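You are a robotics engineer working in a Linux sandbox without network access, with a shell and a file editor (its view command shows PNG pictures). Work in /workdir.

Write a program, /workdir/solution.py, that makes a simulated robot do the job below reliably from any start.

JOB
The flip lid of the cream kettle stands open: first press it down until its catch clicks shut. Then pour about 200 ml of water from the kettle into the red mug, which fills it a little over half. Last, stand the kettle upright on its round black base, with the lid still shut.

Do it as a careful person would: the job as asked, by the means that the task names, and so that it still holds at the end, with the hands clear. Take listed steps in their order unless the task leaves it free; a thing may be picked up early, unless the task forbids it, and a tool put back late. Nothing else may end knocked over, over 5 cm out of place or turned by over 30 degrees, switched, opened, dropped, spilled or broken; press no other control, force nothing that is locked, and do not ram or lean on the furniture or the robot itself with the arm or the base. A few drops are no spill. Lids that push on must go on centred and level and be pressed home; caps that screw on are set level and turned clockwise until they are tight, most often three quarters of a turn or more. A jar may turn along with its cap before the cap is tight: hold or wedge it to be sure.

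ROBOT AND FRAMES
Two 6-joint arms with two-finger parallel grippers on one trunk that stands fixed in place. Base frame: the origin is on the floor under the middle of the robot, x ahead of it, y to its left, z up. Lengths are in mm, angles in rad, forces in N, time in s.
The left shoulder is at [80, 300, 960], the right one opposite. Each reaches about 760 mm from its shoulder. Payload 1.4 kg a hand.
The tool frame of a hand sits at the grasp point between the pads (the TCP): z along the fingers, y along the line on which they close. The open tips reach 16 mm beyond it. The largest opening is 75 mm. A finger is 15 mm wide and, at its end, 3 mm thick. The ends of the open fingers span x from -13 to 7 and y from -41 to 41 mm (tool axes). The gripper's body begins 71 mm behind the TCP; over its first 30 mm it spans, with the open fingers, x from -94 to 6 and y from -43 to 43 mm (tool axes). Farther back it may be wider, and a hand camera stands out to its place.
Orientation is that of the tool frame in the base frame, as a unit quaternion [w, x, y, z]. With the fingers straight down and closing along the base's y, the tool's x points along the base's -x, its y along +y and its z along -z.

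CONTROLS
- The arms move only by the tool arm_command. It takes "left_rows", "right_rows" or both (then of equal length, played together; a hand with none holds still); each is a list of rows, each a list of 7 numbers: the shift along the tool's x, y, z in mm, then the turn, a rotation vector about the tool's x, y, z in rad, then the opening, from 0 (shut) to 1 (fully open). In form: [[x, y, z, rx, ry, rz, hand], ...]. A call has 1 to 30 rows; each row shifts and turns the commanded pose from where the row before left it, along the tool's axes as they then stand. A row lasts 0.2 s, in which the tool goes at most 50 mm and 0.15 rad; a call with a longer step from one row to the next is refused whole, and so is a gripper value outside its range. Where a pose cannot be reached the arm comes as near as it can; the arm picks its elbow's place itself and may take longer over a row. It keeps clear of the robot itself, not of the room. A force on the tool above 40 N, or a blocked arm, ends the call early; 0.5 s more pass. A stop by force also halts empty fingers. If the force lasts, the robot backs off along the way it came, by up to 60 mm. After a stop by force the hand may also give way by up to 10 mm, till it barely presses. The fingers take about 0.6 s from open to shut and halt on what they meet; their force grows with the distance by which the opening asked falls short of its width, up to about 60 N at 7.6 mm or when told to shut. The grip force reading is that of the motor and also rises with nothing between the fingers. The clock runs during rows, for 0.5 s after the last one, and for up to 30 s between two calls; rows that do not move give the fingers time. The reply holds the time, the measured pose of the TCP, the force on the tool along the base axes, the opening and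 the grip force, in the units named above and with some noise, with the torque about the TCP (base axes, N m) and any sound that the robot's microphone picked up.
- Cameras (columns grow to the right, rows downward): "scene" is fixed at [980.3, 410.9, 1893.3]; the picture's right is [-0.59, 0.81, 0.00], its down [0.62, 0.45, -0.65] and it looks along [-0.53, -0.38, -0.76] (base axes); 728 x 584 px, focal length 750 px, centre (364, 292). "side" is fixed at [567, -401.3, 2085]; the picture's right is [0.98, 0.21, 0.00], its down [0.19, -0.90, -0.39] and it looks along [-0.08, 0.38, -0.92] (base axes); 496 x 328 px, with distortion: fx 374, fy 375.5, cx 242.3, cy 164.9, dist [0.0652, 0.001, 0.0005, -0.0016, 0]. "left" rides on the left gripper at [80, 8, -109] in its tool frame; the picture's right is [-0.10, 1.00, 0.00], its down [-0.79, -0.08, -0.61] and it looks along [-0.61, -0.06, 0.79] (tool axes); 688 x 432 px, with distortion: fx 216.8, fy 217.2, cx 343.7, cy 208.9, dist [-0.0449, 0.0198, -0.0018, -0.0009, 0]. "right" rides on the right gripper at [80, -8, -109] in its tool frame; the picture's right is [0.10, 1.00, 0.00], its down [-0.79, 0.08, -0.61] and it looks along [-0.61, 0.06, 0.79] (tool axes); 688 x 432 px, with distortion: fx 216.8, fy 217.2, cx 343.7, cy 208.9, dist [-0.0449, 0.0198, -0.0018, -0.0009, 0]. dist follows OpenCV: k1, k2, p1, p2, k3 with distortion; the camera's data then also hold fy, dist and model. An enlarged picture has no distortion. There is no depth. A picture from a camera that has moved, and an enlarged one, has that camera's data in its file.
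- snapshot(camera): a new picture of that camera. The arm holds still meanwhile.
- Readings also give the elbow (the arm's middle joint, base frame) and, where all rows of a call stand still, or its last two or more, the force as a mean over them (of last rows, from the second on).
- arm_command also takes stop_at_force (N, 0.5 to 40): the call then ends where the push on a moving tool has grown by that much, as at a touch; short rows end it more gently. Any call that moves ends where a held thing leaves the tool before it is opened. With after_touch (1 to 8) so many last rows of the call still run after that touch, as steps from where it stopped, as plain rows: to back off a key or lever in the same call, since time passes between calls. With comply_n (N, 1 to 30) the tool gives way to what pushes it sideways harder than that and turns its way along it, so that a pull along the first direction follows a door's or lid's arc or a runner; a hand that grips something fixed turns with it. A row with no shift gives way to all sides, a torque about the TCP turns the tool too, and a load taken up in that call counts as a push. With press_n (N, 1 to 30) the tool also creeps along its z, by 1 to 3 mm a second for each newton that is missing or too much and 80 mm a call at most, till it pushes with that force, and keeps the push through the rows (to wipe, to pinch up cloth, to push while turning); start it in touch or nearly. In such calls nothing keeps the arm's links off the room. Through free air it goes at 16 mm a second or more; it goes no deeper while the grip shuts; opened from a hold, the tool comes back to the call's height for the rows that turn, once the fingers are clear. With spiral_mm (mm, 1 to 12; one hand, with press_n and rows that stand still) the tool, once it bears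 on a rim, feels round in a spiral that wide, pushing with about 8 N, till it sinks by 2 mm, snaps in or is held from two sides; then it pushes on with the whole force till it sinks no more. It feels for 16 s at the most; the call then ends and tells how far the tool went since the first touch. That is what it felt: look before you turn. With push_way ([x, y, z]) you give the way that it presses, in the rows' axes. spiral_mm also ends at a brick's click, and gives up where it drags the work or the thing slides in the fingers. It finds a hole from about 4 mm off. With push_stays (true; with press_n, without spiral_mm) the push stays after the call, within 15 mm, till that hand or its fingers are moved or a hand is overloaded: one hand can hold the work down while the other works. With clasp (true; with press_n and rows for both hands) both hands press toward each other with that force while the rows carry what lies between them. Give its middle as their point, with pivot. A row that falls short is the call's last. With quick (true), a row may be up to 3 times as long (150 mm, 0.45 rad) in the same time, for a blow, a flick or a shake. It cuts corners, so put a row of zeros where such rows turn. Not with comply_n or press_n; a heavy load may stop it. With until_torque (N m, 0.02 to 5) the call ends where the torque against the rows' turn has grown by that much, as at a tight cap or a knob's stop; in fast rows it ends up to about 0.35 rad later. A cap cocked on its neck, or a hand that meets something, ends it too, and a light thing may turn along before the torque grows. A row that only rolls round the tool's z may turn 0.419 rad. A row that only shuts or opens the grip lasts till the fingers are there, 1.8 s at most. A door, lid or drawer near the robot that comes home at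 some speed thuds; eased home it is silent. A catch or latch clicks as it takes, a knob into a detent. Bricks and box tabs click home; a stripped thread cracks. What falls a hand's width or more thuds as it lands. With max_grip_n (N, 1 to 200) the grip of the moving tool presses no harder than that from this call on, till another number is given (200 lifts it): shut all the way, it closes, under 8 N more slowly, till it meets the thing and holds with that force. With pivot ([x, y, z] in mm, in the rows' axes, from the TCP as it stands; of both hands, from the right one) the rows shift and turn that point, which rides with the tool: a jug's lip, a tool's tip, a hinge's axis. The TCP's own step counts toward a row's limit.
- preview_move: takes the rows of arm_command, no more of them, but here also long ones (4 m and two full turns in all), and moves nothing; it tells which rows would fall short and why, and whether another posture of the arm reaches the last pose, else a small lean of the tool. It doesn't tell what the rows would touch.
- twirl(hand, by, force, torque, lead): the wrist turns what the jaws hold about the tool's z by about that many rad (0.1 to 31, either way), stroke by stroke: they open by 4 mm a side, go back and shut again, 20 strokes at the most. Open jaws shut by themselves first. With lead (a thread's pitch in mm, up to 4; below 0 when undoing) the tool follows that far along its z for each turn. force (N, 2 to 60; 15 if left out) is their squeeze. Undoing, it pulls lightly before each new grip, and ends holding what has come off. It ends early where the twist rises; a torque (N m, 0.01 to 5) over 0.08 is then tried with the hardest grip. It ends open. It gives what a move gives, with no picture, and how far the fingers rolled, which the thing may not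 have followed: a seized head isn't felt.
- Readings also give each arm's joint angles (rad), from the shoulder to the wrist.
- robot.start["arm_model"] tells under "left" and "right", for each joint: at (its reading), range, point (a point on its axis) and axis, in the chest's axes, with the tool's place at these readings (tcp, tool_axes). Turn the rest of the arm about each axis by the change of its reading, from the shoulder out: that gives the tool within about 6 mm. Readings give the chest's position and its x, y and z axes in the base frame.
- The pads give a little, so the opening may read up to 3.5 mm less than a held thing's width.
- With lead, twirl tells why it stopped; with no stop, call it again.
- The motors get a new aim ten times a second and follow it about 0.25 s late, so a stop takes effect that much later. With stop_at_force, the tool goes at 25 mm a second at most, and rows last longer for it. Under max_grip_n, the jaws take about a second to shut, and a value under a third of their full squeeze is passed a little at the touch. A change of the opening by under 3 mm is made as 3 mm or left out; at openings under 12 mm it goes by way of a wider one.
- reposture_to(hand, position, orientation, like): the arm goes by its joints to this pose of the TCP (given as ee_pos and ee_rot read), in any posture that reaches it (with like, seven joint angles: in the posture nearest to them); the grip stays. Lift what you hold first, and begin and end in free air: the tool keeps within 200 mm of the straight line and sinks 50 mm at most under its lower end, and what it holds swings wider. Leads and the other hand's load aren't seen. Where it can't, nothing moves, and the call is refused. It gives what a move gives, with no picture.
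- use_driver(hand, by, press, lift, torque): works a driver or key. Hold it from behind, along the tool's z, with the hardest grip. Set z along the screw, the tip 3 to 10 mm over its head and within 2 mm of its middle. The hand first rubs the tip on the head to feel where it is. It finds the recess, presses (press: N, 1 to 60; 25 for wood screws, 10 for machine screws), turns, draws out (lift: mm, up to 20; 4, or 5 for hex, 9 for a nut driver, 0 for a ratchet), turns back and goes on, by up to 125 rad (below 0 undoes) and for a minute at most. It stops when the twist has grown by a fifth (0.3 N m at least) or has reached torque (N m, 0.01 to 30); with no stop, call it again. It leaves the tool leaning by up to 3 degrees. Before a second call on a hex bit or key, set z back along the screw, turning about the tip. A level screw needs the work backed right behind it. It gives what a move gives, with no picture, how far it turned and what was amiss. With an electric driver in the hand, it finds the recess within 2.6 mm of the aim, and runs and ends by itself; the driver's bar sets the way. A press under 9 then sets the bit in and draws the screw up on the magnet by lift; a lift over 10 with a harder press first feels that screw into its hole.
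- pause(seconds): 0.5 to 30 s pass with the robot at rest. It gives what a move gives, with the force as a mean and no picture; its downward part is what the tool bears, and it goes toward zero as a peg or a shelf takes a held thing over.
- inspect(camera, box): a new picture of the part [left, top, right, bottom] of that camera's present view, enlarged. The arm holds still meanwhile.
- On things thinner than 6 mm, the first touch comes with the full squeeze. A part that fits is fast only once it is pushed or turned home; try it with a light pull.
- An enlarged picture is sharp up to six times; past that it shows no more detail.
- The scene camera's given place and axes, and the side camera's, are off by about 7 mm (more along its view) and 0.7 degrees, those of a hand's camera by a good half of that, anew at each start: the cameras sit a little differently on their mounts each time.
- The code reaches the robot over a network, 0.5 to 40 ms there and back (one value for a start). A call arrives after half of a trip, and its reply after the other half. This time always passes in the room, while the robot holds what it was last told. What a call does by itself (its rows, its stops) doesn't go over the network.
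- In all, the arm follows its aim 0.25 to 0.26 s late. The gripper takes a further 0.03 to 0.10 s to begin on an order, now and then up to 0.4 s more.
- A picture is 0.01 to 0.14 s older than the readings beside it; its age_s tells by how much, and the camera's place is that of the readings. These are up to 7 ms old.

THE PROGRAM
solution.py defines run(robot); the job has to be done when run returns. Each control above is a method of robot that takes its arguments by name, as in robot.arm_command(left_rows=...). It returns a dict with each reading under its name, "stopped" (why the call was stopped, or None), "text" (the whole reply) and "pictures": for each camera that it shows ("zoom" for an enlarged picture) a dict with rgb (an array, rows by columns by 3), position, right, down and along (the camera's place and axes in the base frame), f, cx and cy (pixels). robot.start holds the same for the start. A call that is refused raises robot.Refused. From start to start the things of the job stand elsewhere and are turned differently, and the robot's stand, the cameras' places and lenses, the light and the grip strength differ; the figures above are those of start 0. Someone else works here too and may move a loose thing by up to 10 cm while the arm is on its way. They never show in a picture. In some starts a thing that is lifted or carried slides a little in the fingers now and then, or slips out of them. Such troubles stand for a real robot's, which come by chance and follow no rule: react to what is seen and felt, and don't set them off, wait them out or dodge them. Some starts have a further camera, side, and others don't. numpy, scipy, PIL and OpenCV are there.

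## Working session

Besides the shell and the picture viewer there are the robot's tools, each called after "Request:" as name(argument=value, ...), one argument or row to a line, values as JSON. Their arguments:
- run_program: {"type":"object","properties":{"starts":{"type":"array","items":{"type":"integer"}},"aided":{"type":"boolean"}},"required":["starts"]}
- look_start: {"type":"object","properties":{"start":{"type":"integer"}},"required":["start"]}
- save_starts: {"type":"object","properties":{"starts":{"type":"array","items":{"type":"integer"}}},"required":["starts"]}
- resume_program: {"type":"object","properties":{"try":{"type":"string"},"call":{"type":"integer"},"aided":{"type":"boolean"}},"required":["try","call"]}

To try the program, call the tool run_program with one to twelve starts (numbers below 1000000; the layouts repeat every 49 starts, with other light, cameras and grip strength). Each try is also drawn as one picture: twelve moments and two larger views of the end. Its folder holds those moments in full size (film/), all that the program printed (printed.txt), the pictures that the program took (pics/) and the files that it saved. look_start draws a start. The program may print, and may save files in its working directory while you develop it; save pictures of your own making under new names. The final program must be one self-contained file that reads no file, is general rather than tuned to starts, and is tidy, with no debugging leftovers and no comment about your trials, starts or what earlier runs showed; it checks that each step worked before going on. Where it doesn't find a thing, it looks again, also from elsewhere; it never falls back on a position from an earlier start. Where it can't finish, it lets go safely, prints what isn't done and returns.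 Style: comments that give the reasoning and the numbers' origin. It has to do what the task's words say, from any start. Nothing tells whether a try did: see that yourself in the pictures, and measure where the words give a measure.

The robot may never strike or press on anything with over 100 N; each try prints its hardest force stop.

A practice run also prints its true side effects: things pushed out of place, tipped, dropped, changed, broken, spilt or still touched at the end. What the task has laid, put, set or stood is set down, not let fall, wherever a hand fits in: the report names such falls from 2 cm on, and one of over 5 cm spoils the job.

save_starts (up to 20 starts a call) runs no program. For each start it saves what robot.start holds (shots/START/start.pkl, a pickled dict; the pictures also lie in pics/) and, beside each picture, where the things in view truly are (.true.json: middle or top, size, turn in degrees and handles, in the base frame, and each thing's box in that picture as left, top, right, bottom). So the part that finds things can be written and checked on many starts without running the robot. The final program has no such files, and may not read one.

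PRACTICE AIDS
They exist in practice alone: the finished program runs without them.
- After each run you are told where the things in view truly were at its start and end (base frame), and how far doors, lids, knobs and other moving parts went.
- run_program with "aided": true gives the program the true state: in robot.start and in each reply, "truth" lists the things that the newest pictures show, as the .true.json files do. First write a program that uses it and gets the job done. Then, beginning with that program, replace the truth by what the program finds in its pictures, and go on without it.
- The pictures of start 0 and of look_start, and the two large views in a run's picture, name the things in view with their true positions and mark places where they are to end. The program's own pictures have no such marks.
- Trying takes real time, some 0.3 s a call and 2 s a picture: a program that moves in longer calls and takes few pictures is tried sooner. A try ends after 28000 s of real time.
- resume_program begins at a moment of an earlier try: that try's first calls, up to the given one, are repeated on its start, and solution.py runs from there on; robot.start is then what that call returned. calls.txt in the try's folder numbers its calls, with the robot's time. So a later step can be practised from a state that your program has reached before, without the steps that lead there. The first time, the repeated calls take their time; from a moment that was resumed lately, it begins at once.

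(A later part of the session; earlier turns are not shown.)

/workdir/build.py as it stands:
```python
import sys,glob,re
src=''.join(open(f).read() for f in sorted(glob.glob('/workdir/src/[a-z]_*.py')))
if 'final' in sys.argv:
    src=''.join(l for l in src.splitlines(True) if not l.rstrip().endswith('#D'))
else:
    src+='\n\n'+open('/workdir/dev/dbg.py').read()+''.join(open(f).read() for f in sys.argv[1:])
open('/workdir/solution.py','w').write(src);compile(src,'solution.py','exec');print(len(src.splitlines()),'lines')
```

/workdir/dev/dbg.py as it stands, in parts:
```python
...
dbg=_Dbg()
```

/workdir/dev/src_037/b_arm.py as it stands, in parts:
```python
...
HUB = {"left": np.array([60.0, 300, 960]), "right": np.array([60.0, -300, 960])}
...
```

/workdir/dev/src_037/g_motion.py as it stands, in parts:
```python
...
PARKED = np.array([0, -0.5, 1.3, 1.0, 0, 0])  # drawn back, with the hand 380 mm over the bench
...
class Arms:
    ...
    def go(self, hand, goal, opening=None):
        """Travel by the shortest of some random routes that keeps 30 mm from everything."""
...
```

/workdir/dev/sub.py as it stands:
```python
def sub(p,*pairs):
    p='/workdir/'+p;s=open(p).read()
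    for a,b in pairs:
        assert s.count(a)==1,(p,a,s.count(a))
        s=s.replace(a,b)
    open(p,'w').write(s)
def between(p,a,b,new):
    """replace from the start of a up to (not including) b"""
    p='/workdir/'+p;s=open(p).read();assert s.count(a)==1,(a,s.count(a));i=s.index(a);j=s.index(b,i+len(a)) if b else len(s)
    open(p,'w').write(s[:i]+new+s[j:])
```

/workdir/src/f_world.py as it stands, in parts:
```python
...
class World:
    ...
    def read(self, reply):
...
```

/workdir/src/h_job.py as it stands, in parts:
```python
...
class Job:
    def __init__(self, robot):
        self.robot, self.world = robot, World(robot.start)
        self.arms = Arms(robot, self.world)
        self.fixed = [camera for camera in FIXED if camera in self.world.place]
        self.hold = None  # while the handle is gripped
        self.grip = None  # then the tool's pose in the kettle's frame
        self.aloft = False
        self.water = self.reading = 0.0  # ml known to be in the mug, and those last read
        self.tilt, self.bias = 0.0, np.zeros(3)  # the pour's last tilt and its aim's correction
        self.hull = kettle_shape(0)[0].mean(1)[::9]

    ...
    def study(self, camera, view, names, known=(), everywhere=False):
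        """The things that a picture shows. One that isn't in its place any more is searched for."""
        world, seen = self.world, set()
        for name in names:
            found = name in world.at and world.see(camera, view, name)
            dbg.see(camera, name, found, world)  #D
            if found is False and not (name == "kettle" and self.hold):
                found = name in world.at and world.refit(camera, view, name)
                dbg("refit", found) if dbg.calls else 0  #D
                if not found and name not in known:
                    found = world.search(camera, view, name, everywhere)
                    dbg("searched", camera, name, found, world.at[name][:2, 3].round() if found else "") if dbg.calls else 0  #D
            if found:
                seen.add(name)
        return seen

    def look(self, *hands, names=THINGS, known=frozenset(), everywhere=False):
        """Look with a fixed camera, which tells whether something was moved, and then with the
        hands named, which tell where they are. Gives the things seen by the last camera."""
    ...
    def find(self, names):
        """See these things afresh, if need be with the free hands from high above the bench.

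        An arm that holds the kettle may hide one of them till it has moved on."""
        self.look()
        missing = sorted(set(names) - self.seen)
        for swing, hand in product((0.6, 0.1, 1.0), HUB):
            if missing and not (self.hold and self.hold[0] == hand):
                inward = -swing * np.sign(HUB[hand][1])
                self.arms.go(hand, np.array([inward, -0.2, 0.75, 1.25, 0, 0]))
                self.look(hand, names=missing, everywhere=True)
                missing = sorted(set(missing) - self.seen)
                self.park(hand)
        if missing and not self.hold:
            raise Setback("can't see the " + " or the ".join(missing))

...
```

```bash
cd /workdir && cat > t.py <<'E'
exec(open('/workdir/dev/sub.py').read())
sub('src/h_job.py',
("""        self.aloft = False
        self.water = self.reading""","""        self.aloft = False
        self.seen, self.denied = set(), set()  # things that the last look showed, and showed gone
        self.water = self.reading"""),
("""            if found:
                seen.add(name)
        return seen
""","""            if found:
                seen.add(name)
            elif found is False:
                self.denied.add(name)
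        return seen
"""),
("""        An arm that holds the kettle may hide one of them till it has moved on.\"\"\"
        self.look()
""","""        An arm that holds the kettle may hide one of them till it has moved on, which is no
        reason to stop unless a picture shows its place empty.\"\"\"
        self.denied = set()
        self.look()
"""),
("""                inward = -swing * np.sign(HUB[hand][1])
                self.arms.go(hand, np.array([inward, -0.2, 0.75, 1.25, 0, 0]))
""","""                # Pitched down by 39 degrees, the camera sees from 340 mm ahead to 1 m.
                self.arms.go(hand, PARKED + [-swing * np.sign(HUB[hand][1]), 0, 0, 0.45, 0, 0])
"""),
("""        if missing and not self.hold:
""","""        dbg("still missing", missing, self.denied) if missing else 0  #D
        if missing and (not self.hold or self.denied & set(missing)):
"""),
)
E
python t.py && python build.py
```

```text
1799 lines
```

Request:
run_program(
  starts=[72,76,77,78,79,80,81,82,83,84,85,86],
)

```text
start 72: the program ran to its end; ended at 450 s after 496 calls; force stops 0; side effects: fuse was pushed out of place; picture: runs/040_start72/film.png
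truly, at the start (base frame, mm): kettle lid middle [641.0, -72.0, 1186.0], turned to 81.8 degrees (shut 0.0, open 82.0); kettle middle [619.0, -70.0, 1028.0], turned -7.0 degrees; mug middle [574.0, -354.0, 977.0], turned 3.0 degrees; kettle base middle [561.0, 184.0, 941.0], turned -39.0 degrees; assembly bench third drawer middle [556.0, 200.0, 762.0], slid to 0.0 (shut 0.0, open 379.0); battery pack middle [542.0, 594.0, 966.0], turned 138.0 degrees; cordless drill pack right latch middle [575.0, 571.0, 1000.0], turned to -0.0 degrees (shut 0.0, open 8.0); bench sponge middle [650.0, -450.0, 945.0]; assembly bench fourth drawer middle [556.0, -400.0, 762.0], slid to 0.0 (shut 0.0, open 379.0)
truly, at the end (base frame, mm): kettle lid middle [558.0, 185.0, 1145.0], turned to -0.0 degrees (shut 0.0, open 82.0); kettle middle [561.0, 157.0, 1044.0], turned -84.0 degrees; mug middle [574.0, -354.0, 977.0], turned 3.0 degrees; kettle base middle [561.0, 184.0, 941.0], turned -39.0 degrees; kettle switch middle [467.0, 123.0, 968.0], turned to 0.0 degrees (shut 0.0, open 14.0)
truly, parts that move: kettle lid turns from 0 (shut) to 82 (open) degrees: 81.8 at the start, -0 to 81.8 on the way, -0 at the end; assembly bench third drawer slides from 0 (shut) to 379 (open) mm: 0 at the start, 0 to 0 on the way, 0 at the end; cordless drill pack right latch turns from 0 (shut) to 8 (open) degrees: -0 at the start, -0 to -0 on the way, -0 at the end; assembly bench fourth drawer slides from 0 (shut) to 379 (open) mm: 0 at the start, 0 to 0 on the way, 0 at the end; kettle switch turns from 0 (shut) to 14 (open) degrees: 0 at the start, 0 to 0 on the way, 0 at the end; drilling jig clamp turns from 0 (shut) to 90 (open) degrees: -0 at the start, -0 to -0 on the way, -0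 at the end; drilling jig wing screw turns from 0 (shut) to 1440 (open) degrees: 0 at the start, 0 to 0 on the way, 0 at the end; fuse tester test button slides from 0 (shut) to 5 (open) mm: -0 at the start, -0 to -0 on the way, -0 at the end
Trouble with pouring: the kettle has slipped out of the fingers
Trouble with standing the kettle on its base: can't get hold of the kettle's handle
Done: the mug holds about 197 ml.

start 76: the program ran to its end; ended at 331 s after 326 calls; force stops 0; side effects: none; picture: runs/040_start76/film.png
truly, at the start (base frame, mm): kettle lid middle [581.0, -99.0, 1186.0], turned to 81.8 degrees (shut 0.0, open 82.0); kettle middle [559.0, -103.0, 1028.0], turned 8.0 degrees; mug middle [606.0, -272.0, 977.0], turned 99.0 degrees; kettle base middle [556.0, 198.0, 941.0], turned 107.0 degrees; battery pack middle [542.0, 594.0, 966.0], turned 138.0 degrees; cordless drill pack right latch middle [575.0, 571.0, 1000.0], turned to -0.0 degrees (shut 0.0, open 8.0); bench sponge middle [650.0, -450.0, 945.0]; assembly bench fourth drawer middle [556.0, -400.0, 762.0], slid to 0.0 (shut 0.0, open 379.0)
truly, at the end (base frame, mm): kettle lid middle [563.0, 194.0, 1145.0], turned to -0.0 degrees (shut 0.0, open 82.0); kettle middle [572.0, 168.0, 1044.0], turned -69.0 degrees; mug middle [612.0, -271.0, 977.0], turned 87.0 degrees; kettle base middle [556.0, 198.0, 941.0], turned 107.0 degrees; kettle switch middle [491.0, 111.0, 968.0], turned to 0.0 degrees (shut 0.0, open 14.0)
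truly, parts that move: kettle lid turns from 0 (shut) to 82 (open) degrees: 81.8 at the start, -0 to 81.8 on the way, -0 at the end; cordless drill pack right latch turns from 0 (shut) to 8 (open) degrees: -0 at the start, -0 to -0 on the way, -0 at the end; assembly bench fourth drawer slides from 0 (shut) to 379 (open) mm: 0 at the start, 0 to 0 on the way, 0 at the end; kettle switch turns from 0 (shut) to 14 (open) degrees: 0 at the start, 0 to 0 on the way, 0 at the end; drilling jig clamp turns from 0 (shut) to 90 (open) degrees: -0 at the start, -0 to -0 on the way, -0 at the end; fuse tester test button slides from 0 (shut) to 5 (open) mm: -0 at the start, -0 to -0 on the way, -0 at the end; flange jig front bolt turns from 0 (shut) to 720 (open) degrees: 0 at the start, 0 to 0 on the way, 0 at the end; drilling jig wing screw turns from 0 (shut) to 1440 (open) degrees: 0 at the start, 0 to 0 on the way, 0 at the end
Trouble with pouring: the kettle has slid in the fingers
Done: the mug holds about 203 ml.

start 77: the program ran to its end; ended at 228 s after 262 calls; force stops 0; side effects: none; picture: runs/040_start77/film.png
truly, at the start (base frame, mm): kettle lid middle [577.0, -74.0, 1186.0], turned to 81.8 degrees (shut 0.0, open 82.0); kettle middle [556.0, -70.0, 1028.0], turned -13.0 degrees; mug middle [606.0, -309.0, 977.0], turned -154.0 degrees; kettle base middle [535.0, 197.0, 941.0], turned 152.0 degrees; battery pack middle [542.0, 594.0, 966.0], turned 138.0 degrees; assembly bench third drawer middle [556.0, 200.0, 762.0], slid to 0.0 (shut 0.0, open 379.0); cordless drill pack right latch middle [575.0, 571.0, 1000.0], turned to -0.0 degrees (shut 0.0, open 8.0); bench sponge middle [650.0, -450.0, 945.0]; assembly bench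 fourth drawer middle [556.0, -400.0, 762.0], slid to 0.0 (shut 0.0, open 379.0); kettle switch middle [558.0, -169.0, 952.0], turned to 0.0 degrees (shut 0.0, open 14.0)
truly, at the end (base frame, mm): kettle lid middle [540.0, 194.0, 1145.0], turned to -0.0 degrees (shut 0.0, open 82.0); kettle middle [548.0, 167.0, 1044.0], turned -74.0 degrees; mug middle [606.0, -309.0, 977.0], turned -154.0 degrees; kettle base middle [535.0, 197.0, 941.0], turned 152.0 degrees; kettle switch middle [461.0, 118.0, 968.0], turned to 0.0 degrees (shut 0.0, open 14.0)
truly, parts that move: kettle lid turns from 0 (shut) to 82 (open) degrees: 81.8 at the start, -0 to 81.8 on the way, -0 at the end; assembly bench third drawer slides from 0 (shut) to 379 (open) mm: 0 at the start, 0 to 0 on the way, 0 at the end; cordless drill pack right latch turns from 0 (shut) to 8 (open) degrees: -0 at the start, -0 to -0 on the way, -0 at the end; assembly bench fourth drawer slides from 0 (shut) to 379 (open) mm: 0 at the start, 0 to 0 on the way, 0 at the end; kettle switch turns from 0 (shut) to 14 (open) degrees: 0 at the start, 0 to 0 on the way, 0 at the end; drilling jig clamp turns from 0 (shut) to 90 (open) degrees: -0 at the start, -0 to -0 on the way, -0 at the end; fuse tester test button slides from 0 (shut) to 5 (open) mm: -0 at the start, -0 to -0 on the way, -0 at the end; drilling jig wing screw turns from 0 (shut) to 1440 (open) degrees: 0 at the start, 0 to 0 on the way, 0 at the end
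Done: the mug holds about 199 ml.

start 78: the program ran to its end; ended at 224 s after 261 calls; force stops 0; side effects: none; picture: runs/040_start78/film.png
truly, at the start (base frame, mm): kettle lid middle [567.0, -80.0, 1186.0], turned to 81.8 degrees (shut 0.0, open 82.0); kettle middle [567.0, -58.0, 1028.0], turned -92.0 degrees; mug middle [413.0, -183.0, 977.0], turned -72.0 degrees; kettle base middle [586.0, 215.0, 941.0], turned 6.0 degrees; assembly bench third drawer middle [556.0, 250.0, 762.0], slid to 0.0 (shut 0.0, open 379.0); cordless drill pack right latch middle [575.0, 621.0, 1000.0], turned to -0.0 degrees (shut 0.0, open 8.0); battery pack middle [542.0, 644.0, 966.0], turned 138.0 degrees; kettle switch middle [470.0, -80.0, 952.0], turned to 0.0 degrees (shut 0.0, open 14.0); bench sponge middle [650.0, -400.0, 945.0]; assembly bench fourth drawer middle [556.0, -350.0, 762.0], slid to 0.0 (shut 0.0, open 379.0)
truly, at the end (base frame, mm): kettle lid middle [587.0, 210.0, 1145.0], turned to -0.0 degrees (shut 0.0, open 82.0); kettle middle [572.0, 185.0, 1044.0], turned -119.0 degrees; mug middle [413.0, -183.0, 977.0], turned -72.0 degrees; kettle base middle [586.0, 215.0, 941.0], turned 6.0 degrees; kettle switch middle [476.0, 211.0, 968.0], turned to 0.0 degrees (shut 0.0, open 14.0)
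truly, parts that move: kettle lid turns from 0 (shut) to 82 (open) degrees: 81.8 at the start, -0 to 81.8 on the way, -0 at the end; assembly bench third drawer slides from 0 (shut) to 379 (open) mm: 0 at the start, 0 to 0 on the way, 0 at the end; cordless drill pack right latch turns from 0 (shut) to 8 (open) degrees: -0 at the start, -0 to -0 on the way, -0 at the end; kettle switch turns from 0 (shut) to 14 (open) degrees: 0 at the start, 0 to 0 on the way, 0 at the end; assembly bench fourth drawer slides from 0 (shut) to 379 (open) mm: 0 at the start, 0 to 0 on the way, 0 at the end; fuse tester test button slides from 0 (shut) to 5 (open) mm: -0 at the start, -0 to -0 on the way, -0 at the end; drilling jig clamp turns from 0 (shut) to 90 (open) degrees: -0 at the start, -0 to -0 on the way, -0 at the end; drilling jig wing screw turns from 0 (shut) to 1440 (open) degrees: 0 at the start, 0 to 0 on the way, 0 at the end
Done: the mug holds about 207 ml.

start 79: the program ran to its end; ended at 222 s after 258 calls; force stops 0; side effects: none; picture: runs/040_start79/film.png
truly, at the start (base frame, mm): kettle lid middle [665.0, -109.0, 1186.0], turned to 81.8 degrees (shut 0.0, open 82.0); kettle middle [644.0, -114.0, 1028.0], turned 13.0 degrees; mug middle [499.0, -381.0, 977.0], turned 50.0 degrees; kettle base middle [681.0, 106.0, 942.0], turned 1.0 degrees; battery pack middle [542.0, 544.0, 966.0], turned 138.0 degrees; cordless drill pack right latch middle [575.0, 521.0, 1000.0], turned to -0.0 degrees (shut 0.0, open 8.0); assembly bench third drawer middle [556.0, 150.0, 762.0], slid to 0.0 (shut 0.0, open 379.0); assembly bench fourth drawer middle [556.0, -450.0, 762.0], slid to 0.0 (shut 0.0, open 379.0); bench sponge middle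 [650.0, -500.0, 945.0]
truly, at the end (base frame, mm): kettle lid middle [675.0, 105.0, 1146.0], turned to -0.0 degrees (shut 0.0, open 82.0); kettle middle [649.0, 97.0, 1045.0], turned -159.0 degrees; mug middle [499.0, -381.0, 977.0], turned 50.0 degrees; kettle base middle [681.0, 106.0, 942.0], turned 1.0 degrees
truly, parts that move: kettle lid turns from 0 (shut) to 82 (open) degrees: 81.8 at the start, -0 to 81.8 on the way, -0 at the end; cordless drill pack right latch turns from 0 (shut) to 8 (open) degrees: -0 at the start, -0 to -0 on the way, -0 at the end; assembly bench third drawer slides from 0 (shut) to 379 (open) mm: 0 at the start, 0 to 0 on the way, 0 at the end; assembly bench fourth drawer slides from 0 (shut) to 379 (open) mm: 0 at the start, 0 to 0 on the way, 0 at the end; kettle switch turns from 0 (shut) to 14 (open) degrees: 0 at the start, 0 to 0 on the way, 0 at the end; drilling jig clamp turns from 0 (shut) to 90 (open) degrees: -0 at the start, -0 to -0 on the way, -0 at the end; drilling jig wing screw turns from 0 (shut) to 1440 (open) degrees: 0 at the start, 0 to 0 on the way, 0 at the end; fuse tester test button slides from 0 (shut) to 5 (open) mm: -0 at the start, -0 to -0 on the way, -0 at the end
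Done: the mug holds about 197 ml.

start 80: the program ran to its end; ended at 280 s after 295 calls; force stops 0; side effects: none; picture: runs/040_start80/film.png
truly, at the start (base frame, mm): kettle lid middle [442.0, -57.0, 1186.0], turned to 81.8 degrees (shut 0.0, open 82.0); kettle middle [441.0, -79.0, 1028.0], turned 88.0 degrees; mug middle [387.0, -310.0, 977.0], turned 103.0 degrees; kettle base middle [639.0, 104.0, 942.0], turned 89.0 degrees; battery pack middle [492.0, 544.0, 966.0], turned 138.0 degrees; cordless drill pack right latch middle [525.0, 521.0, 1000.0], turned to -0.0 degrees (shut 0.0, open 8.0); assembly bench third drawer middle [506.0, 150.0, 762.0], slid to 0.0 (shut 0.0, open 379.0); bench sponge middle [600.0, -500.0, 945.0]; assembly bench fourth drawer middle [506.0, -450.0, 762.0], slid to 0.0 (shut 0.0, open 379.0); cartridge fuse middle [660.0, -460.0, 941.0], turned -106.0 degrees; kettle switch middle [539.0, -59.0, 952.0], turned to 0.0 degrees (shut 0.0, open 14.0); cartridge fuse middle [660.0, -360.0, 941.0], turned -74.0 degrees; cordless drill middle [587.0, 627.0, 968.0], turned 138.0 degrees
truly, at the end (base frame, mm): kettle lid middle [638.0, 104.0, 1146.0], turned to -0.0 degrees (shut 0.0, open 82.0); kettle middle [612.0, 96.0, 1045.0], turned -159.0 degrees; mug middle [387.0, -310.0, 977.0], turned 103.0 degrees; kettle base middle [639.0, 104.0, 942.0], turned 89.0 degrees
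truly, parts that move: kettle lid turns from 0 (shut) to 82 (open) degrees: 81.8 at the start, -0 to 81.8 on the way, -0 at the end; cordless drill pack right latch turns from 0 (shut) to 8 (open) degrees: -0 at the start, -0 to -0 on the way, -0 at the end; assembly bench third drawer slides from 0 (shut) to 379 (open) mm: 0 at the start, 0 to 0 on the way, 0 at the end; assembly bench fourth drawer slides from 0 (shut) to 379 (open) mm: 0 at the start, 0 to 0 on the way, 0 at the end; kettle switch turns from 0 (shut) to 14 (open) degrees: 0 at the start, 0 to 0 on the way, 0 at the end; drilling jig clamp turns from 0 (shut) to 90 (open) degrees: -0 at the start, -0 to -0 on the way, -0 at the end; impact driver spindle turns from 0 (shut) to 360 (open) degrees: -0 at the start, -0 to -0 on the way, -0 at the end; drilling jig wing screw turns from 0 (shut) to 1440 (open) degrees: 0 at the start, 0 to 0 on the way, 0 at the end
Done: the mug holds about 200 ml.

start 81: the program ran to its end; ended at 228 s after 254 calls; force stops 0; side effects: none; picture: runs/040_start81/film.png
truly, at the start (base frame, mm): kettle lid middle [540.0, -19.0, 1186.0], turned to 81.8 degrees (shut 0.0, open 82.0); kettle middle [561.0, -15.0, 1028.0], turned -171.0 degrees; mug middle [453.0, -216.0, 977.0], turned 2.0 degrees; kettle base middle [546.0, 244.0, 941.0], turned 5.0 degrees; kettle switch middle [521.0, 76.0, 952.0], turned to 0.0 degrees (shut 0.0, open 14.0); assembly bench third drawer middle [556.0, 250.0, 762.0], slid to 0.0 (shut 0.0, open 379.0); cordless drill pack right latch middle [575.0, 621.0, 1000.0], turned to -0.0 degrees (shut 0.0, open 8.0); battery pack middle [542.0, 644.0, 966.0], turned 138.0 degrees; bench sponge middle [650.0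, -400.0, 945.0]; assembly bench fourth drawer middle [556.0, -350.0, 762.0], slid to 0.0 (shut 0.0, open 379.0)
truly, at the end (base frame, mm): kettle lid middle [549.0, 241.0, 1145.0], turned to -0.0 degrees (shut 0.0, open 82.0); kettle middle [562.0, 216.0, 1044.0], turned -59.0 degrees; mug middle [453.0, -216.0, 977.0], turned 2.0 degrees; kettle base middle [546.0, 244.0, 941.0], turned 5.0 degrees; kettle switch middle [492.0, 147.0, 968.0], turned to 0.0 degrees (shut 0.0, open 14.0)
truly, parts that move: kettle lid turns from 0 (shut) to 82 (open) degrees: 81.8 at the start, -0 to 81.8 on the way, -0 at the end; kettle switch turns from 0 (shut) to 14 (open) degrees: 0 at the start, 0 to 0 on the way, 0 at the end; assembly bench third drawer slides from 0 (shut) to 379 (open) mm: 0 at the start, 0 to 0 on the way, 0 at the end; cordless drill pack right latch turns from 0 (shut) to 8 (open) degrees: -0 at the start, -0 to -0 on the way, -0 at the end; assembly bench fourth drawer slides from 0 (shut) to 379 (open) mm: 0 at the start, 0 to 0 on the way, 0 at the end; drilling jig clamp turns from 0 (shut) to 90 (open) degrees: -0 at the start, -0 to -0 on the way, -0 at the end; drilling jig wing screw turns from 0 (shut) to 1440 (open) degrees: 0 at the start, 0 to 0 on the way, 0 at the end; fuse tester test button slides from 0 (shut) to 5 (open) mm: -0 at the start, -0 to -0 on the way, -0 at the end
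Done: the mug holds about 198 ml.

start 82: the program ran to its end; ended at 184 s after 221 calls; force stops 0; side effects: none; picture: runs/040_start82/film.png
truly, at the start (base frame, mm): kettle lid middle [558.0, -83.0, 1186.0], turned to 81.8 degrees (shut 0.0, open 82.0); kettle middle [559.0, -61.0, 1028.0], turned -93.0 degrees; mug middle [472.0, -257.0, 977.0], turned 45.0 degrees; kettle base middle [512.0, 200.0, 941.0], turned 45.0 degrees; assembly bench third drawer middle [556.0, 200.0, 762.0], slid to 0.0 (shut 0.0, open 379.0); battery pack middle [542.0, 594.0, 966.0], turned 138.0 degrees; cordless drill pack right latch middle [575.0, 571.0, 1000.0], turned to -0.0 degrees (shut 0.0, open 8.0); kettle switch middle [461.0, -80.0, 952.0], turned to 0.0 degrees (shut 0.0, open 14.0); bench sponge middle [650.0, -450.0, 945.0]; assembly bench fourth drawer middle [556.0, -400.0, 762.0], slid to 0.0 (shut 0.0, open 379.0)
truly, at the end (base frame, mm): kettle lid middle [514.0, 200.0, 1145.0], turned to -0.0 degrees (shut 0.0, open 82.0); kettle middle [525.0, 174.0, 1044.0], turned -67.0 degrees; mug middle [472.0, -257.0, 977.0], turned 45.0 degrees; kettle base middle [512.0, 200.0, 941.0], turned 45.0 degrees; kettle switch middle [446.0, 113.0, 968.0], turned to 0.0 degrees (shut 0.0, open 14.0)
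truly, parts that move: kettle lid turns from 0 (shut) to 82 (open) degrees: 81.8 at the start, -0 to 81.8 on the way, -0 at the end; assembly bench third drawer slides from 0 (shut) to 379 (open) mm: 0 at the start, 0 to 0 on the way, 0 at the end; cordless drill pack right latch turns from 0 (shut) to 8 (open) degrees: -0 at the start, -0 to -0 on the way, -0 at the end; kettle switch turns from 0 (shut) to 14 (open) degrees: 0 at the start, 0 to 0 on the way, 0 at the end; assembly bench fourth drawer slides from 0 (shut) to 379 (open) mm: 0 at the start, 0 to 0 on the way, 0 at the end; drilling jig clamp turns from 0 (shut) to 90 (open) degrees: -0 at the start, -0 to -0 on the way, -0 at the end; fuse tester test button slides from 0 (shut) to 5 (open) mm: -0 at the start, -0 to -0 on the way, -0 at the end; drilling jig wing screw turns from 0 (shut) to 1440 (open) degrees: 0 at the start, 0 to 0 on the way, 0 at the end
Done: the mug holds about 196 ml.

start 83: the program ran to its end; ended at 206 s after 239 calls; force stops 0; side effects: none; picture: runs/040_start83/film.png
truly, at the start (base frame, mm): kettle lid middle [580.0, 16.0, 1186.0], turned to 81.8 degrees (shut 0.0, open 82.0); kettle middle [582.0, 38.0, 1028.0], turned -96.0 degrees; mug middle [538.0, -232.0, 977.0], turned -162.0 degrees; kettle base middle [545.0, 323.0, 941.0], turned 3.0 degrees; kettle switch middle [483.0, 24.0, 952.0], turned to 0.0 degrees (shut 0.0, open 14.0); assembly bench third drawer middle [556.0, 300.0, 762.0], slid to 0.0 (shut 0.0, open 379.0); bench sponge middle [650.0, -350.0, 945.0]
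truly, at the end (base frame, mm): kettle lid middle [549.0, 326.0, 1145.0], turned to -0.0 degrees (shut 0.0, open 82.0); kettle middle [566.0, 304.0, 1044.0], turned -51.0 degrees; mug middle [538.0, -232.0, 977.0], turned -162.0 degrees; kettle base middle [545.0, 323.0, 941.0], turned 3.0 degrees; kettle switch middle [507.0, 224.0, 968.0], turned to 0.0 degrees (shut 0.0, open 14.0)
truly, parts that move: kettle lid turns from 0 (shut) to 82 (open) degrees: 81.8 at the start, -0 to 81.8 on the way, -0 at the end; kettle switch turns from 0 (shut) to 14 (open) degrees: 0 at the start, 0 to 0 on the way, 0 at the end; assembly bench third drawer slides from 0 (shut) to 379 (open) mm: 0 at the start, 0 to 0 on the way, 0 at the end; drilling jig clamp turns from 0 (shut) to 90 (open) degrees: -0 at the start, -0 to -0 on the way, -0 at the end; assembly bench fourth drawer slides from 0 (shut) to 379 (open) mm: 0 at the start, 0 to 0 on the way, 0 at the end; fuse tester test button slides from 0 (shut) to 5 (open) mm: -0 at the start, -0 to -0 on the way, -0 at the end; drilling jig wing screw turns from 0 (shut) to 1440 (open) degrees: 0 at the start, 0 to 0 on the way, 0 at the end; flange jig left bolt turns from 0 (shut) to 720 (open) degrees: 0 at the start, 0 to 0 on the way, 0 at the end
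Done: the mug holds about 194 ml.

start 84: the program ran to its end; ended at 157 s after 198 calls; force stops 0; side effects: none; picture: runs/040_start84/film.png
truly, at the start (base frame, mm): kettle lid middle [535.0, -48.0, 1186.0], turned to 81.8 degrees (shut 0.0, open 82.0); kettle middle [536.0, -26.0, 1028.0], turned -95.0 degrees; mug middle [415.0, -244.0, 977.0], turned 157.0 degrees; kettle base middle [512.0, 244.0, 941.0], turned -109.0 degrees; assembly bench third drawer middle [506.0, 250.0, 762.0], slid to 0.0 (shut 0.0, open 379.0); bench sponge middle [600.0, -400.0, 945.0]; kettle switch middle [438.0, -41.0, 952.0], turned to 0.0 degrees (shut 0.0, open 14.0); cordless drill pack right latch middle [525.0, 621.0, 1000.0], turned to -0.0 degrees (shut 0.0, open 8.0); assembly bench fourth drawer middle [506.0, -350.0, 762.0], slid to 0.0 (shut 0.0, open 379.0); battery pack middle [492.0, 644.0, 966.0], turned 138.0 degrees; cartridge fuse middle [660.0, -360.0, 941.0], turned -106.0 degrees; link wire middle [649.0, -594.0, 933.0], turned 2.0 degrees
truly, at the end (base frame, mm): kettle lid middle [515.0, 245.0, 1145.0], turned to -0.0 degrees (shut 0.0, open 82.0); kettle middle [520.0, 218.0, 1044.0], turned -79.0 degrees; mug middle [415.0, -244.0, 977.0], turned 157.0 degrees; kettle base middle [512.0, 244.0, 941.0], turned -109.0 degrees; kettle switch middle [429.0, 176.0, 968.0], turned to 0.0 degrees (shut 0.0, open 14.0)
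truly, parts that move: kettle lid turns from 0 (shut) to 82 (open) degrees: 81.8 at the start, -0 to 81.8 on the way, -0 at the end; assembly bench third drawer slides from 0 (shut) to 379 (open) mm: 0 at the start, 0 to 0 on the way, 0 at the end; kettle switch turns from 0 (shut) to 14 (open) degrees: 0 at the start, 0 to 0 on the way, 0 at the end; cordless drill pack right latch turns from 0 (shut) to 8 (open) degrees: -0 at the start, -0 to -0 on the way, -0 at the end; assembly bench fourth drawer slides from 0 (shut) to 379 (open) mm: 0 at the start, 0 to 0 on the way, 0 at the end; drilling jig clamp turns from 0 (shut) to 90 (open) degrees: -0 at the start, -0 to -0 on the way, -0 at the end; fuse tester test button slides from 0 (shut) to 5 (open) mm: -0 at the start, -0 to -0 on the way, -0 at the end; drilling jig wing screw turns from 0 (shut) to 1440 (open) degrees: 0 at the start, 0 to 0 on the way, 0 at the end
Done: the mug holds about 205 ml.

start 85: the program ran to its end; ended at 202 s after 247 calls; force stops 0; side effects: none; picture: runs/040_start85/film.png
truly, at the start (base frame, mm): kettle lid middle [545.0, -43.0, 1186.0], turned to 81.8 degrees (shut 0.0, open 82.0); kettle middle [567.0, -44.0, 1028.0], turned 177.0 degrees; mug middle [455.0, -223.0, 977.0], turned -39.0 degrees; kettle base middle [559.0, 200.0, 941.0], turned 1.0 degrees; brass nipple middle [550.0, 378.0, 758.0], turned -90.0 degrees; brass elbow middle [563.0, 308.0, 746.0], turned -90.0 degrees; assembly bench fourth drawer middle [606.0, -350.0, 762.0], slid to 0.0 (shut 0.0, open 379.0); assembly bench third drawer middle [606.0, 250.0, 762.0], slid to 0.0 (shut 0.0, open 379.0); kettle switch middle [548.0, 54.0, 952.0], turned to 0.0 degrees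 (shut 0.0, open 14.0); combination spanner middle [680.0, -284.0, 732.0], turned 0.0 degrees; combination spanner middle [680.0, -346.0, 732.0], turned 0.0 degrees; bench sponge middle [700.0, -400.0, 945.0]; combination spanner middle [680.0, -408.0, 732.0], turned 0.0 degrees; combination spanner middle [680.0, -470.0, 732.0], turned 0.0 degrees
truly, at the end (base frame, mm): kettle lid middle [559.0, 199.0, 1145.0], turned to -0.0 degrees (shut 0.0, open 82.0); kettle middle [562.0, 172.0, 1044.0], turned -83.0 degrees; mug middle [455.0, -223.0, 977.0], turned -39.0 degrees; kettle base middle [559.0, 200.0, 941.0], turned 1.0 degrees; kettle switch middle [469.0, 136.0, 968.0], turned to 0.0 degrees (shut 0.0, open 14.0)
truly, parts that move: kettle lid turns from 0 (shut) to 82 (open) degrees: 81.8 at the start, -0 to 81.8 on the way, -0 at the end; assembly bench fourth drawer slides from 0 (shut) to 379 (open) mm: 0 at the start, 0 to 0 on the way, 0 at the end; assembly bench third drawer slides from 0 (shut) to 379 (open) mm: 0 at the start, 0 to 0 on the way, 0 at the end; kettle switch turns from 0 (shut) to 14 (open) degrees: 0 at the start, 0 to 0 on the way, 0 at the end; drilling jig clamp turns from 0 (shut) to 90 (open) degrees: -0 at the start, -0 to -0 on the way, -0 at the end; drilling jig wing screw turns from 0 (shut) to 1440 (open) degrees: 0 at the start, 0 to 0 on the way, 0 at the end; fuse tester test button slides from 0 (shut) to 5 (open) mm: -0 at the start, -0 to -0 on the way, -0 at the end
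Done: the mug holds about 195 ml.

start 86: the program ran to its end; ended at 254 s after 290 calls; force stops 0; side effects: none; picture: runs/040_start86/film.png
truly, at the start (base frame, mm): kettle lid middle [471.0, -26.0, 1186.0], turned to 81.8 degrees (shut 0.0, open 82.0); kettle middle [492.0, -31.0, 1028.0], turned 164.0 degrees; mug middle [518.0, -231.0, 977.0], turned 5.0 degrees; kettle base middle [513.0, 230.0, 941.0], turned 42.0 degrees; kettle switch middle [495.0, 68.0, 952.0], turned to 0.0 degrees (shut 0.0, open 14.0); assembly bench third drawer middle [506.0, 250.0, 762.0], slid to 0.0 (shut 0.0, open 379.0); bench sponge middle [600.0, -400.0, 945.0]; cordless drill pack right latch middle [525.0, 621.0, 1000.0], turned to -0.0 degrees (shut 0.0, open 8.0); battery pack middle [492.0, 644.0, 966.0], turned 138.0 degrees; assembly bench fourth drawer middle [506.0, -350.0, 762.0], slid to 0.0 (shut 0.0, open 379.0); cartridge fuse middle [660.0, -360.0, 941.0], turned -106.0 degrees
truly, at the end (base frame, mm): kettle lid middle [512.0, 231.0, 1145.0], turned to -0.0 degrees (shut 0.0, open 82.0); kettle middle [518.0, 204.0, 1044.0], turned -77.0 degrees; mug middle [518.0, -231.0, 977.0], turned 5.0 degrees; kettle base middle [513.0, 230.0, 941.0], turned 42.0 degrees; kettle switch middle [429.0, 159.0, 968.0], turned to 0.0 degrees (shut 0.0, open 14.0)
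truly, parts that move: kettle lid turns from 0 (shut) to 82 (open) degrees: 81.8 at the start, -0 to 81.8 on the way, -0 at the end; kettle switch turns from 0 (shut) to 14 (open) degrees: 0 at the start, 0 to 0 on the way, 0 at the end; assembly bench third drawer slides from 0 (shut) to 379 (open) mm: 0 at the start, 0 to 0 on the way, 0 at the end; cordless drill pack right latch turns from 0 (shut) to 8 (open) degrees: -0 at the start, -0 to -0 on the way, -0 at the end; assembly bench fourth drawer slides from 0 (shut) to 379 (open) mm: 0 at the start, 0 to 0 on the way, 0 at the end; drilling jig clamp turns from 0 (shut) to 90 (open) degrees: -0 at the start, -0 to -0 on the way, -0 at the end; drilling jig wing screw turns from 0 (shut) to 1440 (open) degrees: 0 at the start, 0 to 0 on the way, 0 at the end; fuse tester test button slides from 0 (shut) to 5 (open) mm: -0 at the start, -0 to -0 on the way, -0 at the end
Done: the mug holds about 201 ml.
```

```bash
cd /workdir && cut -c1-230 runs/040_start72/dbg.txt
```

```text
4 21s found [586. -59. 930.] yaw -6.9 tilt 0.1 side 0.0
4 21s lid plan 80 right False [0.87 0.5  0.  ] [ 0.5  -0.87 -0.  ]
9 29s approach ['base', 'kettle'] [590. -60. 930.] yaw -7.0 tilt 0.1 side -0.0
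12 34s heard: : click
15 38s swept click=True [590. -60. 930.] yaw -7.0 tilt -0.0 side 0.0
16 38s lid edges 49 1
20 38s take ('right', 1) now -36.16 ('right', 35, -55)
25 46s approach ['kettle'] [590. -59. 930.] yaw -7.0 tilt 0.1 side -0.1
30 50s pinch w 21.8 [590. -59. 930.] yaw -7.0 tilt 0.1 side -0.1
36 58s spun [588. -52. 930.] yaw -58.8 tilt -0.0 side 0.1
37 58s take ('right', 1) now 1.00 False
41 64s approach ['kettle'] [588. -53. 930.] yaw -58.4 tilt -0.1 side 0.2
57 74s grasp w 20.3 slid -6 [588. -54. 930.] yaw -58.5 tilt -0.1 side 0.0 grip [-0.7  4.6 -2.4  0.2 -0.6  0.2]
58 74s pour 0.137 212.0
59 78s STOP right stopped in row 13 (right hand): the held thing left the tool; the commanded pose is now the measured one stopped in row 13 (right hand): the held thing left the tool; the commanded pose is now the measured one [ 
60 79s    dq [0. 0. 0. 0. 0. 0.] model [ 0.   5.   4.3 16.6  1.  -7.4] q [  5.  19.  69.  -6.  -2. -17.]
60 79s SETBACK the kettle has slipped out of the fingers
65 84s   miss scene kettle [271.     0.25  13.6 ]
65 84s refit False
65 84s searched scene kettle True [ 682. -153.]
67 89s let go [ 682. -153.  930.] yaw -27.0 tilt 0.1 side -0.2
71 94s take ('right', 1) now -36.16 ('right', 50, -65)
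75 101s approach ['kettle'] [ 682. -154.  930.] yaw -26.9 tilt 0.2 side -0.3
79 104s pinch w 22.6 [ 682. -154.  930.] yaw -26.9 tilt 0.2 side -0.4
86 113s spun [ 684. -144.  930.] yaw -89.6 tilt -0.2 side -0.2
88 113s take ('right', 1) now 0.56 False
92 120s approach ['kettle'] [ 684. -144.  930.] yaw -89.5 tilt -0.2 side -0.1
110 132s grasp w 20.7 slid -3 [ 685. -145.  930.] yaw -89.9 tilt -0.1 side 0.0 grip [-0.2  4.4  0.   0.3 -0.3  0.9]
111 132s pour 0.156 210.0
113 140s    dq [0.  4.4 2.  8.3 3.2 1.9] model [0.  3.2 3.1 7.  3.  1.3] q [  1.   3.  86.  19. -69. -54.]
117 141s carried [ 380. -456. 1082.] yaw -150.1 tilt 65.2 side 0.3 off [ 5.1  0.4 -3.2 -0.4  0.  -0.1] grip [-1.2  6.2  2.2  0.5 -0.5  1.9]
117 141s pour 0.141 -149.99999999999997
117 141s vantage 49 18
132 153s pour 68.0 [0 0] [ 377. -460. 1065.] yaw -150.2 tilt 67.5 side 0.0 grip [-1.8  6.3  3.1  0.6 -0.7  2.3]
141 158s pour 70.0 [0 0] [ 373. -458. 1068.] yaw -149.7 tilt 69.5 side -0.1 grip [-1.7  6.3  3.6  0.7 -0.6  2.5]
150 162s pour 72.0 [0 0] [ 374. -459. 1069.] yaw -149.8 tilt 71.7 side -0.3 grip [-1.8  6.2  3.6  0.8 -0.6  2.5]
163 169s pour 74.0 [0 0 0 0] [ 376. -460. 1073.] yaw -149.8 tilt 73.4 side -0.0 grip [-1.2  6.9  3.   0.7 -0.5  2.6]
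176 176s pour 76.0 [0 0 0 0] [ 378. -461. 1081.] yaw -150.0 tilt 75.7 side -0.1 grip [-2.   6.8  2.9  0.7 -0.5  2.7]
189 183s pour 78.0 [0 0 0 0] [ 377. -459. 1088.] yaw -149.9 tilt 77.7 side -0.1 grip [-2.3  6.6  3.2  0.8 -0.5  2.8]
206 192s pour 80.0 [101 105 110 121 118 116] [ 379. -458. 1096.] yaw -150.1 tilt 79.4 side -0.1 grip [-1.5  6.8  2.7  0.8 -0.4  2.8]
231 205s pour 82.0 [142 153 159 166 168 172 174 177 179 179] [ 380. -458. 1103.] yaw -149.8 tilt 81.4 side -0.3 grip [-2.3  6.6  2.8  0.8 -0.5  2.8]
246 213s pour 82.8 [183 190 193 195 197] [ 380. -458. 1105.] yaw -150.1 tilt 82.6 side -0.1 grip [-2.1  6.7  2.4  0.8 -0.4  2.8]
257 219s poured left 197 197 [ 383. -457. 1059.] yaw -150.3 tilt 65.4 side 0.1 grip [-2.2  6.9  2.7  0.8 -0.7  2.7]
260 224s seat [ 187.4  643.4 -113. ]
260 224s base {('left', 1): np.float64(1.0), ('left', -1): np.float64(1.0), ('right', 1): np.float64(0.66), ('right', -1): np.float64(0.62)}
260 224s set down 54 [0.96] [0.8]
262 233s    dq [-0.1 -0.3  0.3  0.3  0.7  0.7] model [ 0.   3.8  3.5 13.9  1.6 -6.9] q [ 39.   9. 116. -10. -60.  16.]
266 234s carried [511.  -7. 928.] yaw -115.3 tilt -0.6 side -0.1 off [ 0.9  2.9 -1.7  0.5 -0.2 -0.3] grip [-2.1  8.3  4.2  0.7 -1.   3.1]
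273 240s let go [512.  -8. 928.] yaw -115.0 tilt -0.3 side 0.2
275 240s take ('left', 1) now 1.00 False
281 252s   miss left kettle [207.     0.6   43.23]
281 252s refit True
281 252s approach ['kettle', 'mug'] [495.   2. 928.] yaw -113.4 tilt -0.1 side 0.1
282 252s   miss scene kettle [245.     0.84  52.62]
282 252s refit True
283 252s take ('left', 1) now 0.70 False
288 257s   miss left kettle [228.     0.3    6.85]
288 257s refit True
288 257s approach ['kettle', 'mug'] [496.   2. 929.] yaw -113.6 tilt -0.1 side 0.1
289 257s   miss scene kettle [247.     0.83  53.87]
289 257s refit True
290 257s take ('left', 1) now 0.40 None
295 262s   miss left kettle [234.     0.28   5.97]
295 262s refit True
295 262s approach ['kettle', 'mug'] [496.   2. 929.] yaw -113.7 tilt -0.1 side 0.1
296 262s   miss scene kettle [251.     0.84  54.61]
296 262s refit True
297 262s take ('left', 1) now 0.10 None
302 268s   miss left kettle [235.     0.29   7.02]
302 268s refit True
302 268s approach ['kettle', 'mug'] [496.   2. 929.] yaw -113.6 tilt -0.1 side 0.2
303 268s   miss scene kettle [250.     0.84  56.68]
303 268s refit True
304 268s take ('left', 1) now -0.20 None
306 268s take ('left', 1) now -0.20 None
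308 268s take ('right', 1) now 0.80 False
314 283s approach ['kettle', 'mug'] [511.  -9. 929.] yaw -115.2 tilt -0.1 side 0.0
329 293s grasp w 20.7 slid -7 [510.  -9. 930.] yaw -114.9 tilt -0.2 side -0.0 grip [ 0.7  4.  -3.9 -0.  -0.8 -0.3]
329 293s set down 53 [0.84] [0.8]
331 300s    dq [-0.  -0.4  0.5 -0.4  0.5 -0.4] model [ 0.   3.8  3.5 13.7  2.  -7. ] q [ 40.  10. 116.  -7. -63.  21.]
335 301s carried [509.  -8. 928.] yaw -114.5 tilt -0.5 side -0.1 off [-0.6  1.6 -1.5  0.5 -0.2  0.5] grip [ 0.1  3.8 -3.1 -0.  -1.2 -0.4]
342 308s let go [510.  -9. 928.] yaw -114.4 tilt -0.3 side 0.2
344 308s take ('left', 1) now 1.00 False
350 320s   miss left kettle [205.     0.84  54.14]
350 320s refit True
350 320s approach ['kettle', 'mug'] [494.   1. 929.] yaw -112.9 tilt -0.1 side 0.1
351 320s   miss scene kettle [245.     0.8   55.69]
351 320s refit True
352 320s take ('left', 1) now 0.70 False
357 324s   miss left kettle [228.     0.29   4.74]
357 324s refit True
357 324s approach ['kettle', 'mug'] [495.   1. 929.] yaw -112.9 tilt -0.1 side 0.1
358 324s   miss scene kettle [246.     0.81  55.35]
358 324s refit True
359 324s take ('left', 1) now 0.40 None
364 329s   miss left kettle [231.     0.3    5.73]
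364 329s refit True
364 329s approach ['kettle', 'mug'] [495.   1. 930.] yaw -113.0 tilt -0.1 side 0.1
365 329s   miss scene kettle [218.     0.28   0.37]
365 329s refit True
366 329s take ('left', 1) now 0.10 None
371 334s   miss left kettle [229.     0.31   6.81]
371 334s refit True
371 334s approach ['kettle', 'mug'] [495.   1. 930.] yaw -113.0 tilt -0.1 side 0.1
372 334s   miss scene kettle [220.     0.28   0.65]
372 334s refit True
373 334s take ('left', 1) now -0.20 None
375 334s take ('left', 1) now -0.20 None
377 334s take ('right', 1) now 0.83 False
383 347s approach ['kettle', 'mug'] [508. -10. 929.] yaw -114.6 tilt -0.1 side -0.0
398 356s grasp w 21.1 slid -5 [508. -10. 930.] yaw -114.4 tilt -0.1 side -0.0 grip [ 0.5  1.9 -3.7 -0.1 -0.7  0.1]
398 356s set down 53 [1.] [0.8]
400 364s    dq [ 0.2 -1.6 -0.9 -3.7  0.5  0.2] model [ 0.   3.9  3.7 15.6 -0.2 -7.3] q [ 31.   6. 121. -27. -34.   5.]
404 365s doubt False [False, False]
404 365s searched right kettle True
404 365s carried [518.   1. 941.] yaw -103.7 tilt -2.6 side -8.4 off [ 8.1 11.  11.1  4.   7.8 -8.9] grip [-5.7  1.5 28.9 13.   0.6 10.3]
408 370s   miss scene kettle [285.     0.77  32.72]
408 370s refit True
411 372s let go [521.  -3. 930.] yaw -95.4 tilt -0.1 side 0.1
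413 372s take ('left', 1) now 1.00 False
419 384s   miss left kettle [218.     0.49  23.26]
419 384s refit True
419 384s approach ['kettle', 'mug'] [509.   7. 930.] yaw -94.6 tilt 0.1 side 0.1
420 384s   miss scene kettle [211.     0.28   0.3 ]
420 384s refit True
421 384s take ('left', 1) now 0.70 False
426 388s   miss left kettle [228.     0.23   1.65]
426 388s refit True
426 388s approach ['kettle', 'mug'] [510.   7. 930.] yaw -94.8 tilt 0.1 side 0.1
430 390s   miss scene kettle [219.     0.23   0.32]
430 390s refit True
432 392s   miss left kettle [211.     0.48  21.91]
432 392s refit True
435 394s   miss scene kettle [188.     0.23   0.78]
435 394s refit True
437 396s   miss left kettle [159.     0.47  43.01]
437 396s refit True
442 399s   miss left kettle [131.     0.53  44.39]
442 399s grasp w 20.7 slid 3 [519.  -2. 930.] yaw -95.1 tilt -0.1 side -0.0 grip [-13.3  -9.9  -3.3  -0.3  -0.3  -0.6]
449 405s   miss left kettle [238.    0.9  44.3]
449 405s refit True
449 405s let go [509.   7. 930.] yaw -94.2 tilt -0.0 side 0.2
449 405s SETBACK can't get hold of the kettle's handle
452 411s   miss scene kettle [270.     0.24   0.23]
452 411s refit True
452 411s seat [ 47.2 185.8  16.1]
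452 411s base {('left', 1): np.float64(1.0), ('left', -1): np.float64(1.0), ('right', 1): np.float64(0.82), ('right', -1): np.float64(0.75)}
453 411s take ('right', 1) now 1.00 False
458 418s approach ['kettle'] [520.  -3. 930.] yaw -95.0 tilt -0.0 side 0.1
473 427s grasp w 20.7 slid -1 [519.  -2. 930.] yaw -95.1 tilt -0.1 side -0.0 grip [ 0.1  5.4  2.2  0.5 -0.4  0. ]
475 427s seat [ 47.7 185.5  15.9]
475 427s base {('left', 1): np.float64(1.0), ('left', -1): np.float64(1.0), ('right', 1): np.float64(0.83), ('right', -1): np.float64(0.76)}
477 435s    dq [ 0.2 -0.3  0.1 -0.5  0.5 -0.2] model [ 0.   5.1  3.8 15.  -0.3 -7.1] q [ 42.  43.  67.  -4. -36.   5.]
481 436s carried [567. 184. 949.] yaw -84.6 tilt 0.0 side 0.2 off [-0.9  0.6  3.3 -0.  -0.2  0.4] grip [ 0.1  5.1  1.5  0.6 -0.5  0. ]
481 436s seat [ 0.9 -0.6 -3.3]
483 436s seated? [ 2.5 -3.1 -0.4] lean 0.1 True
490 442s let go [565. 186. 945.] yaw -84.0 tilt 0.1 side 0.2
493 449s end [ 2.5 -3.   1.2] [565. 186. 945.] yaw -83.9 tilt 0.2 side 0.2
495 449s seated? [ 2.8 -3.4  0.4] lean 0.2 False
496 449s lid edges 55 7
```

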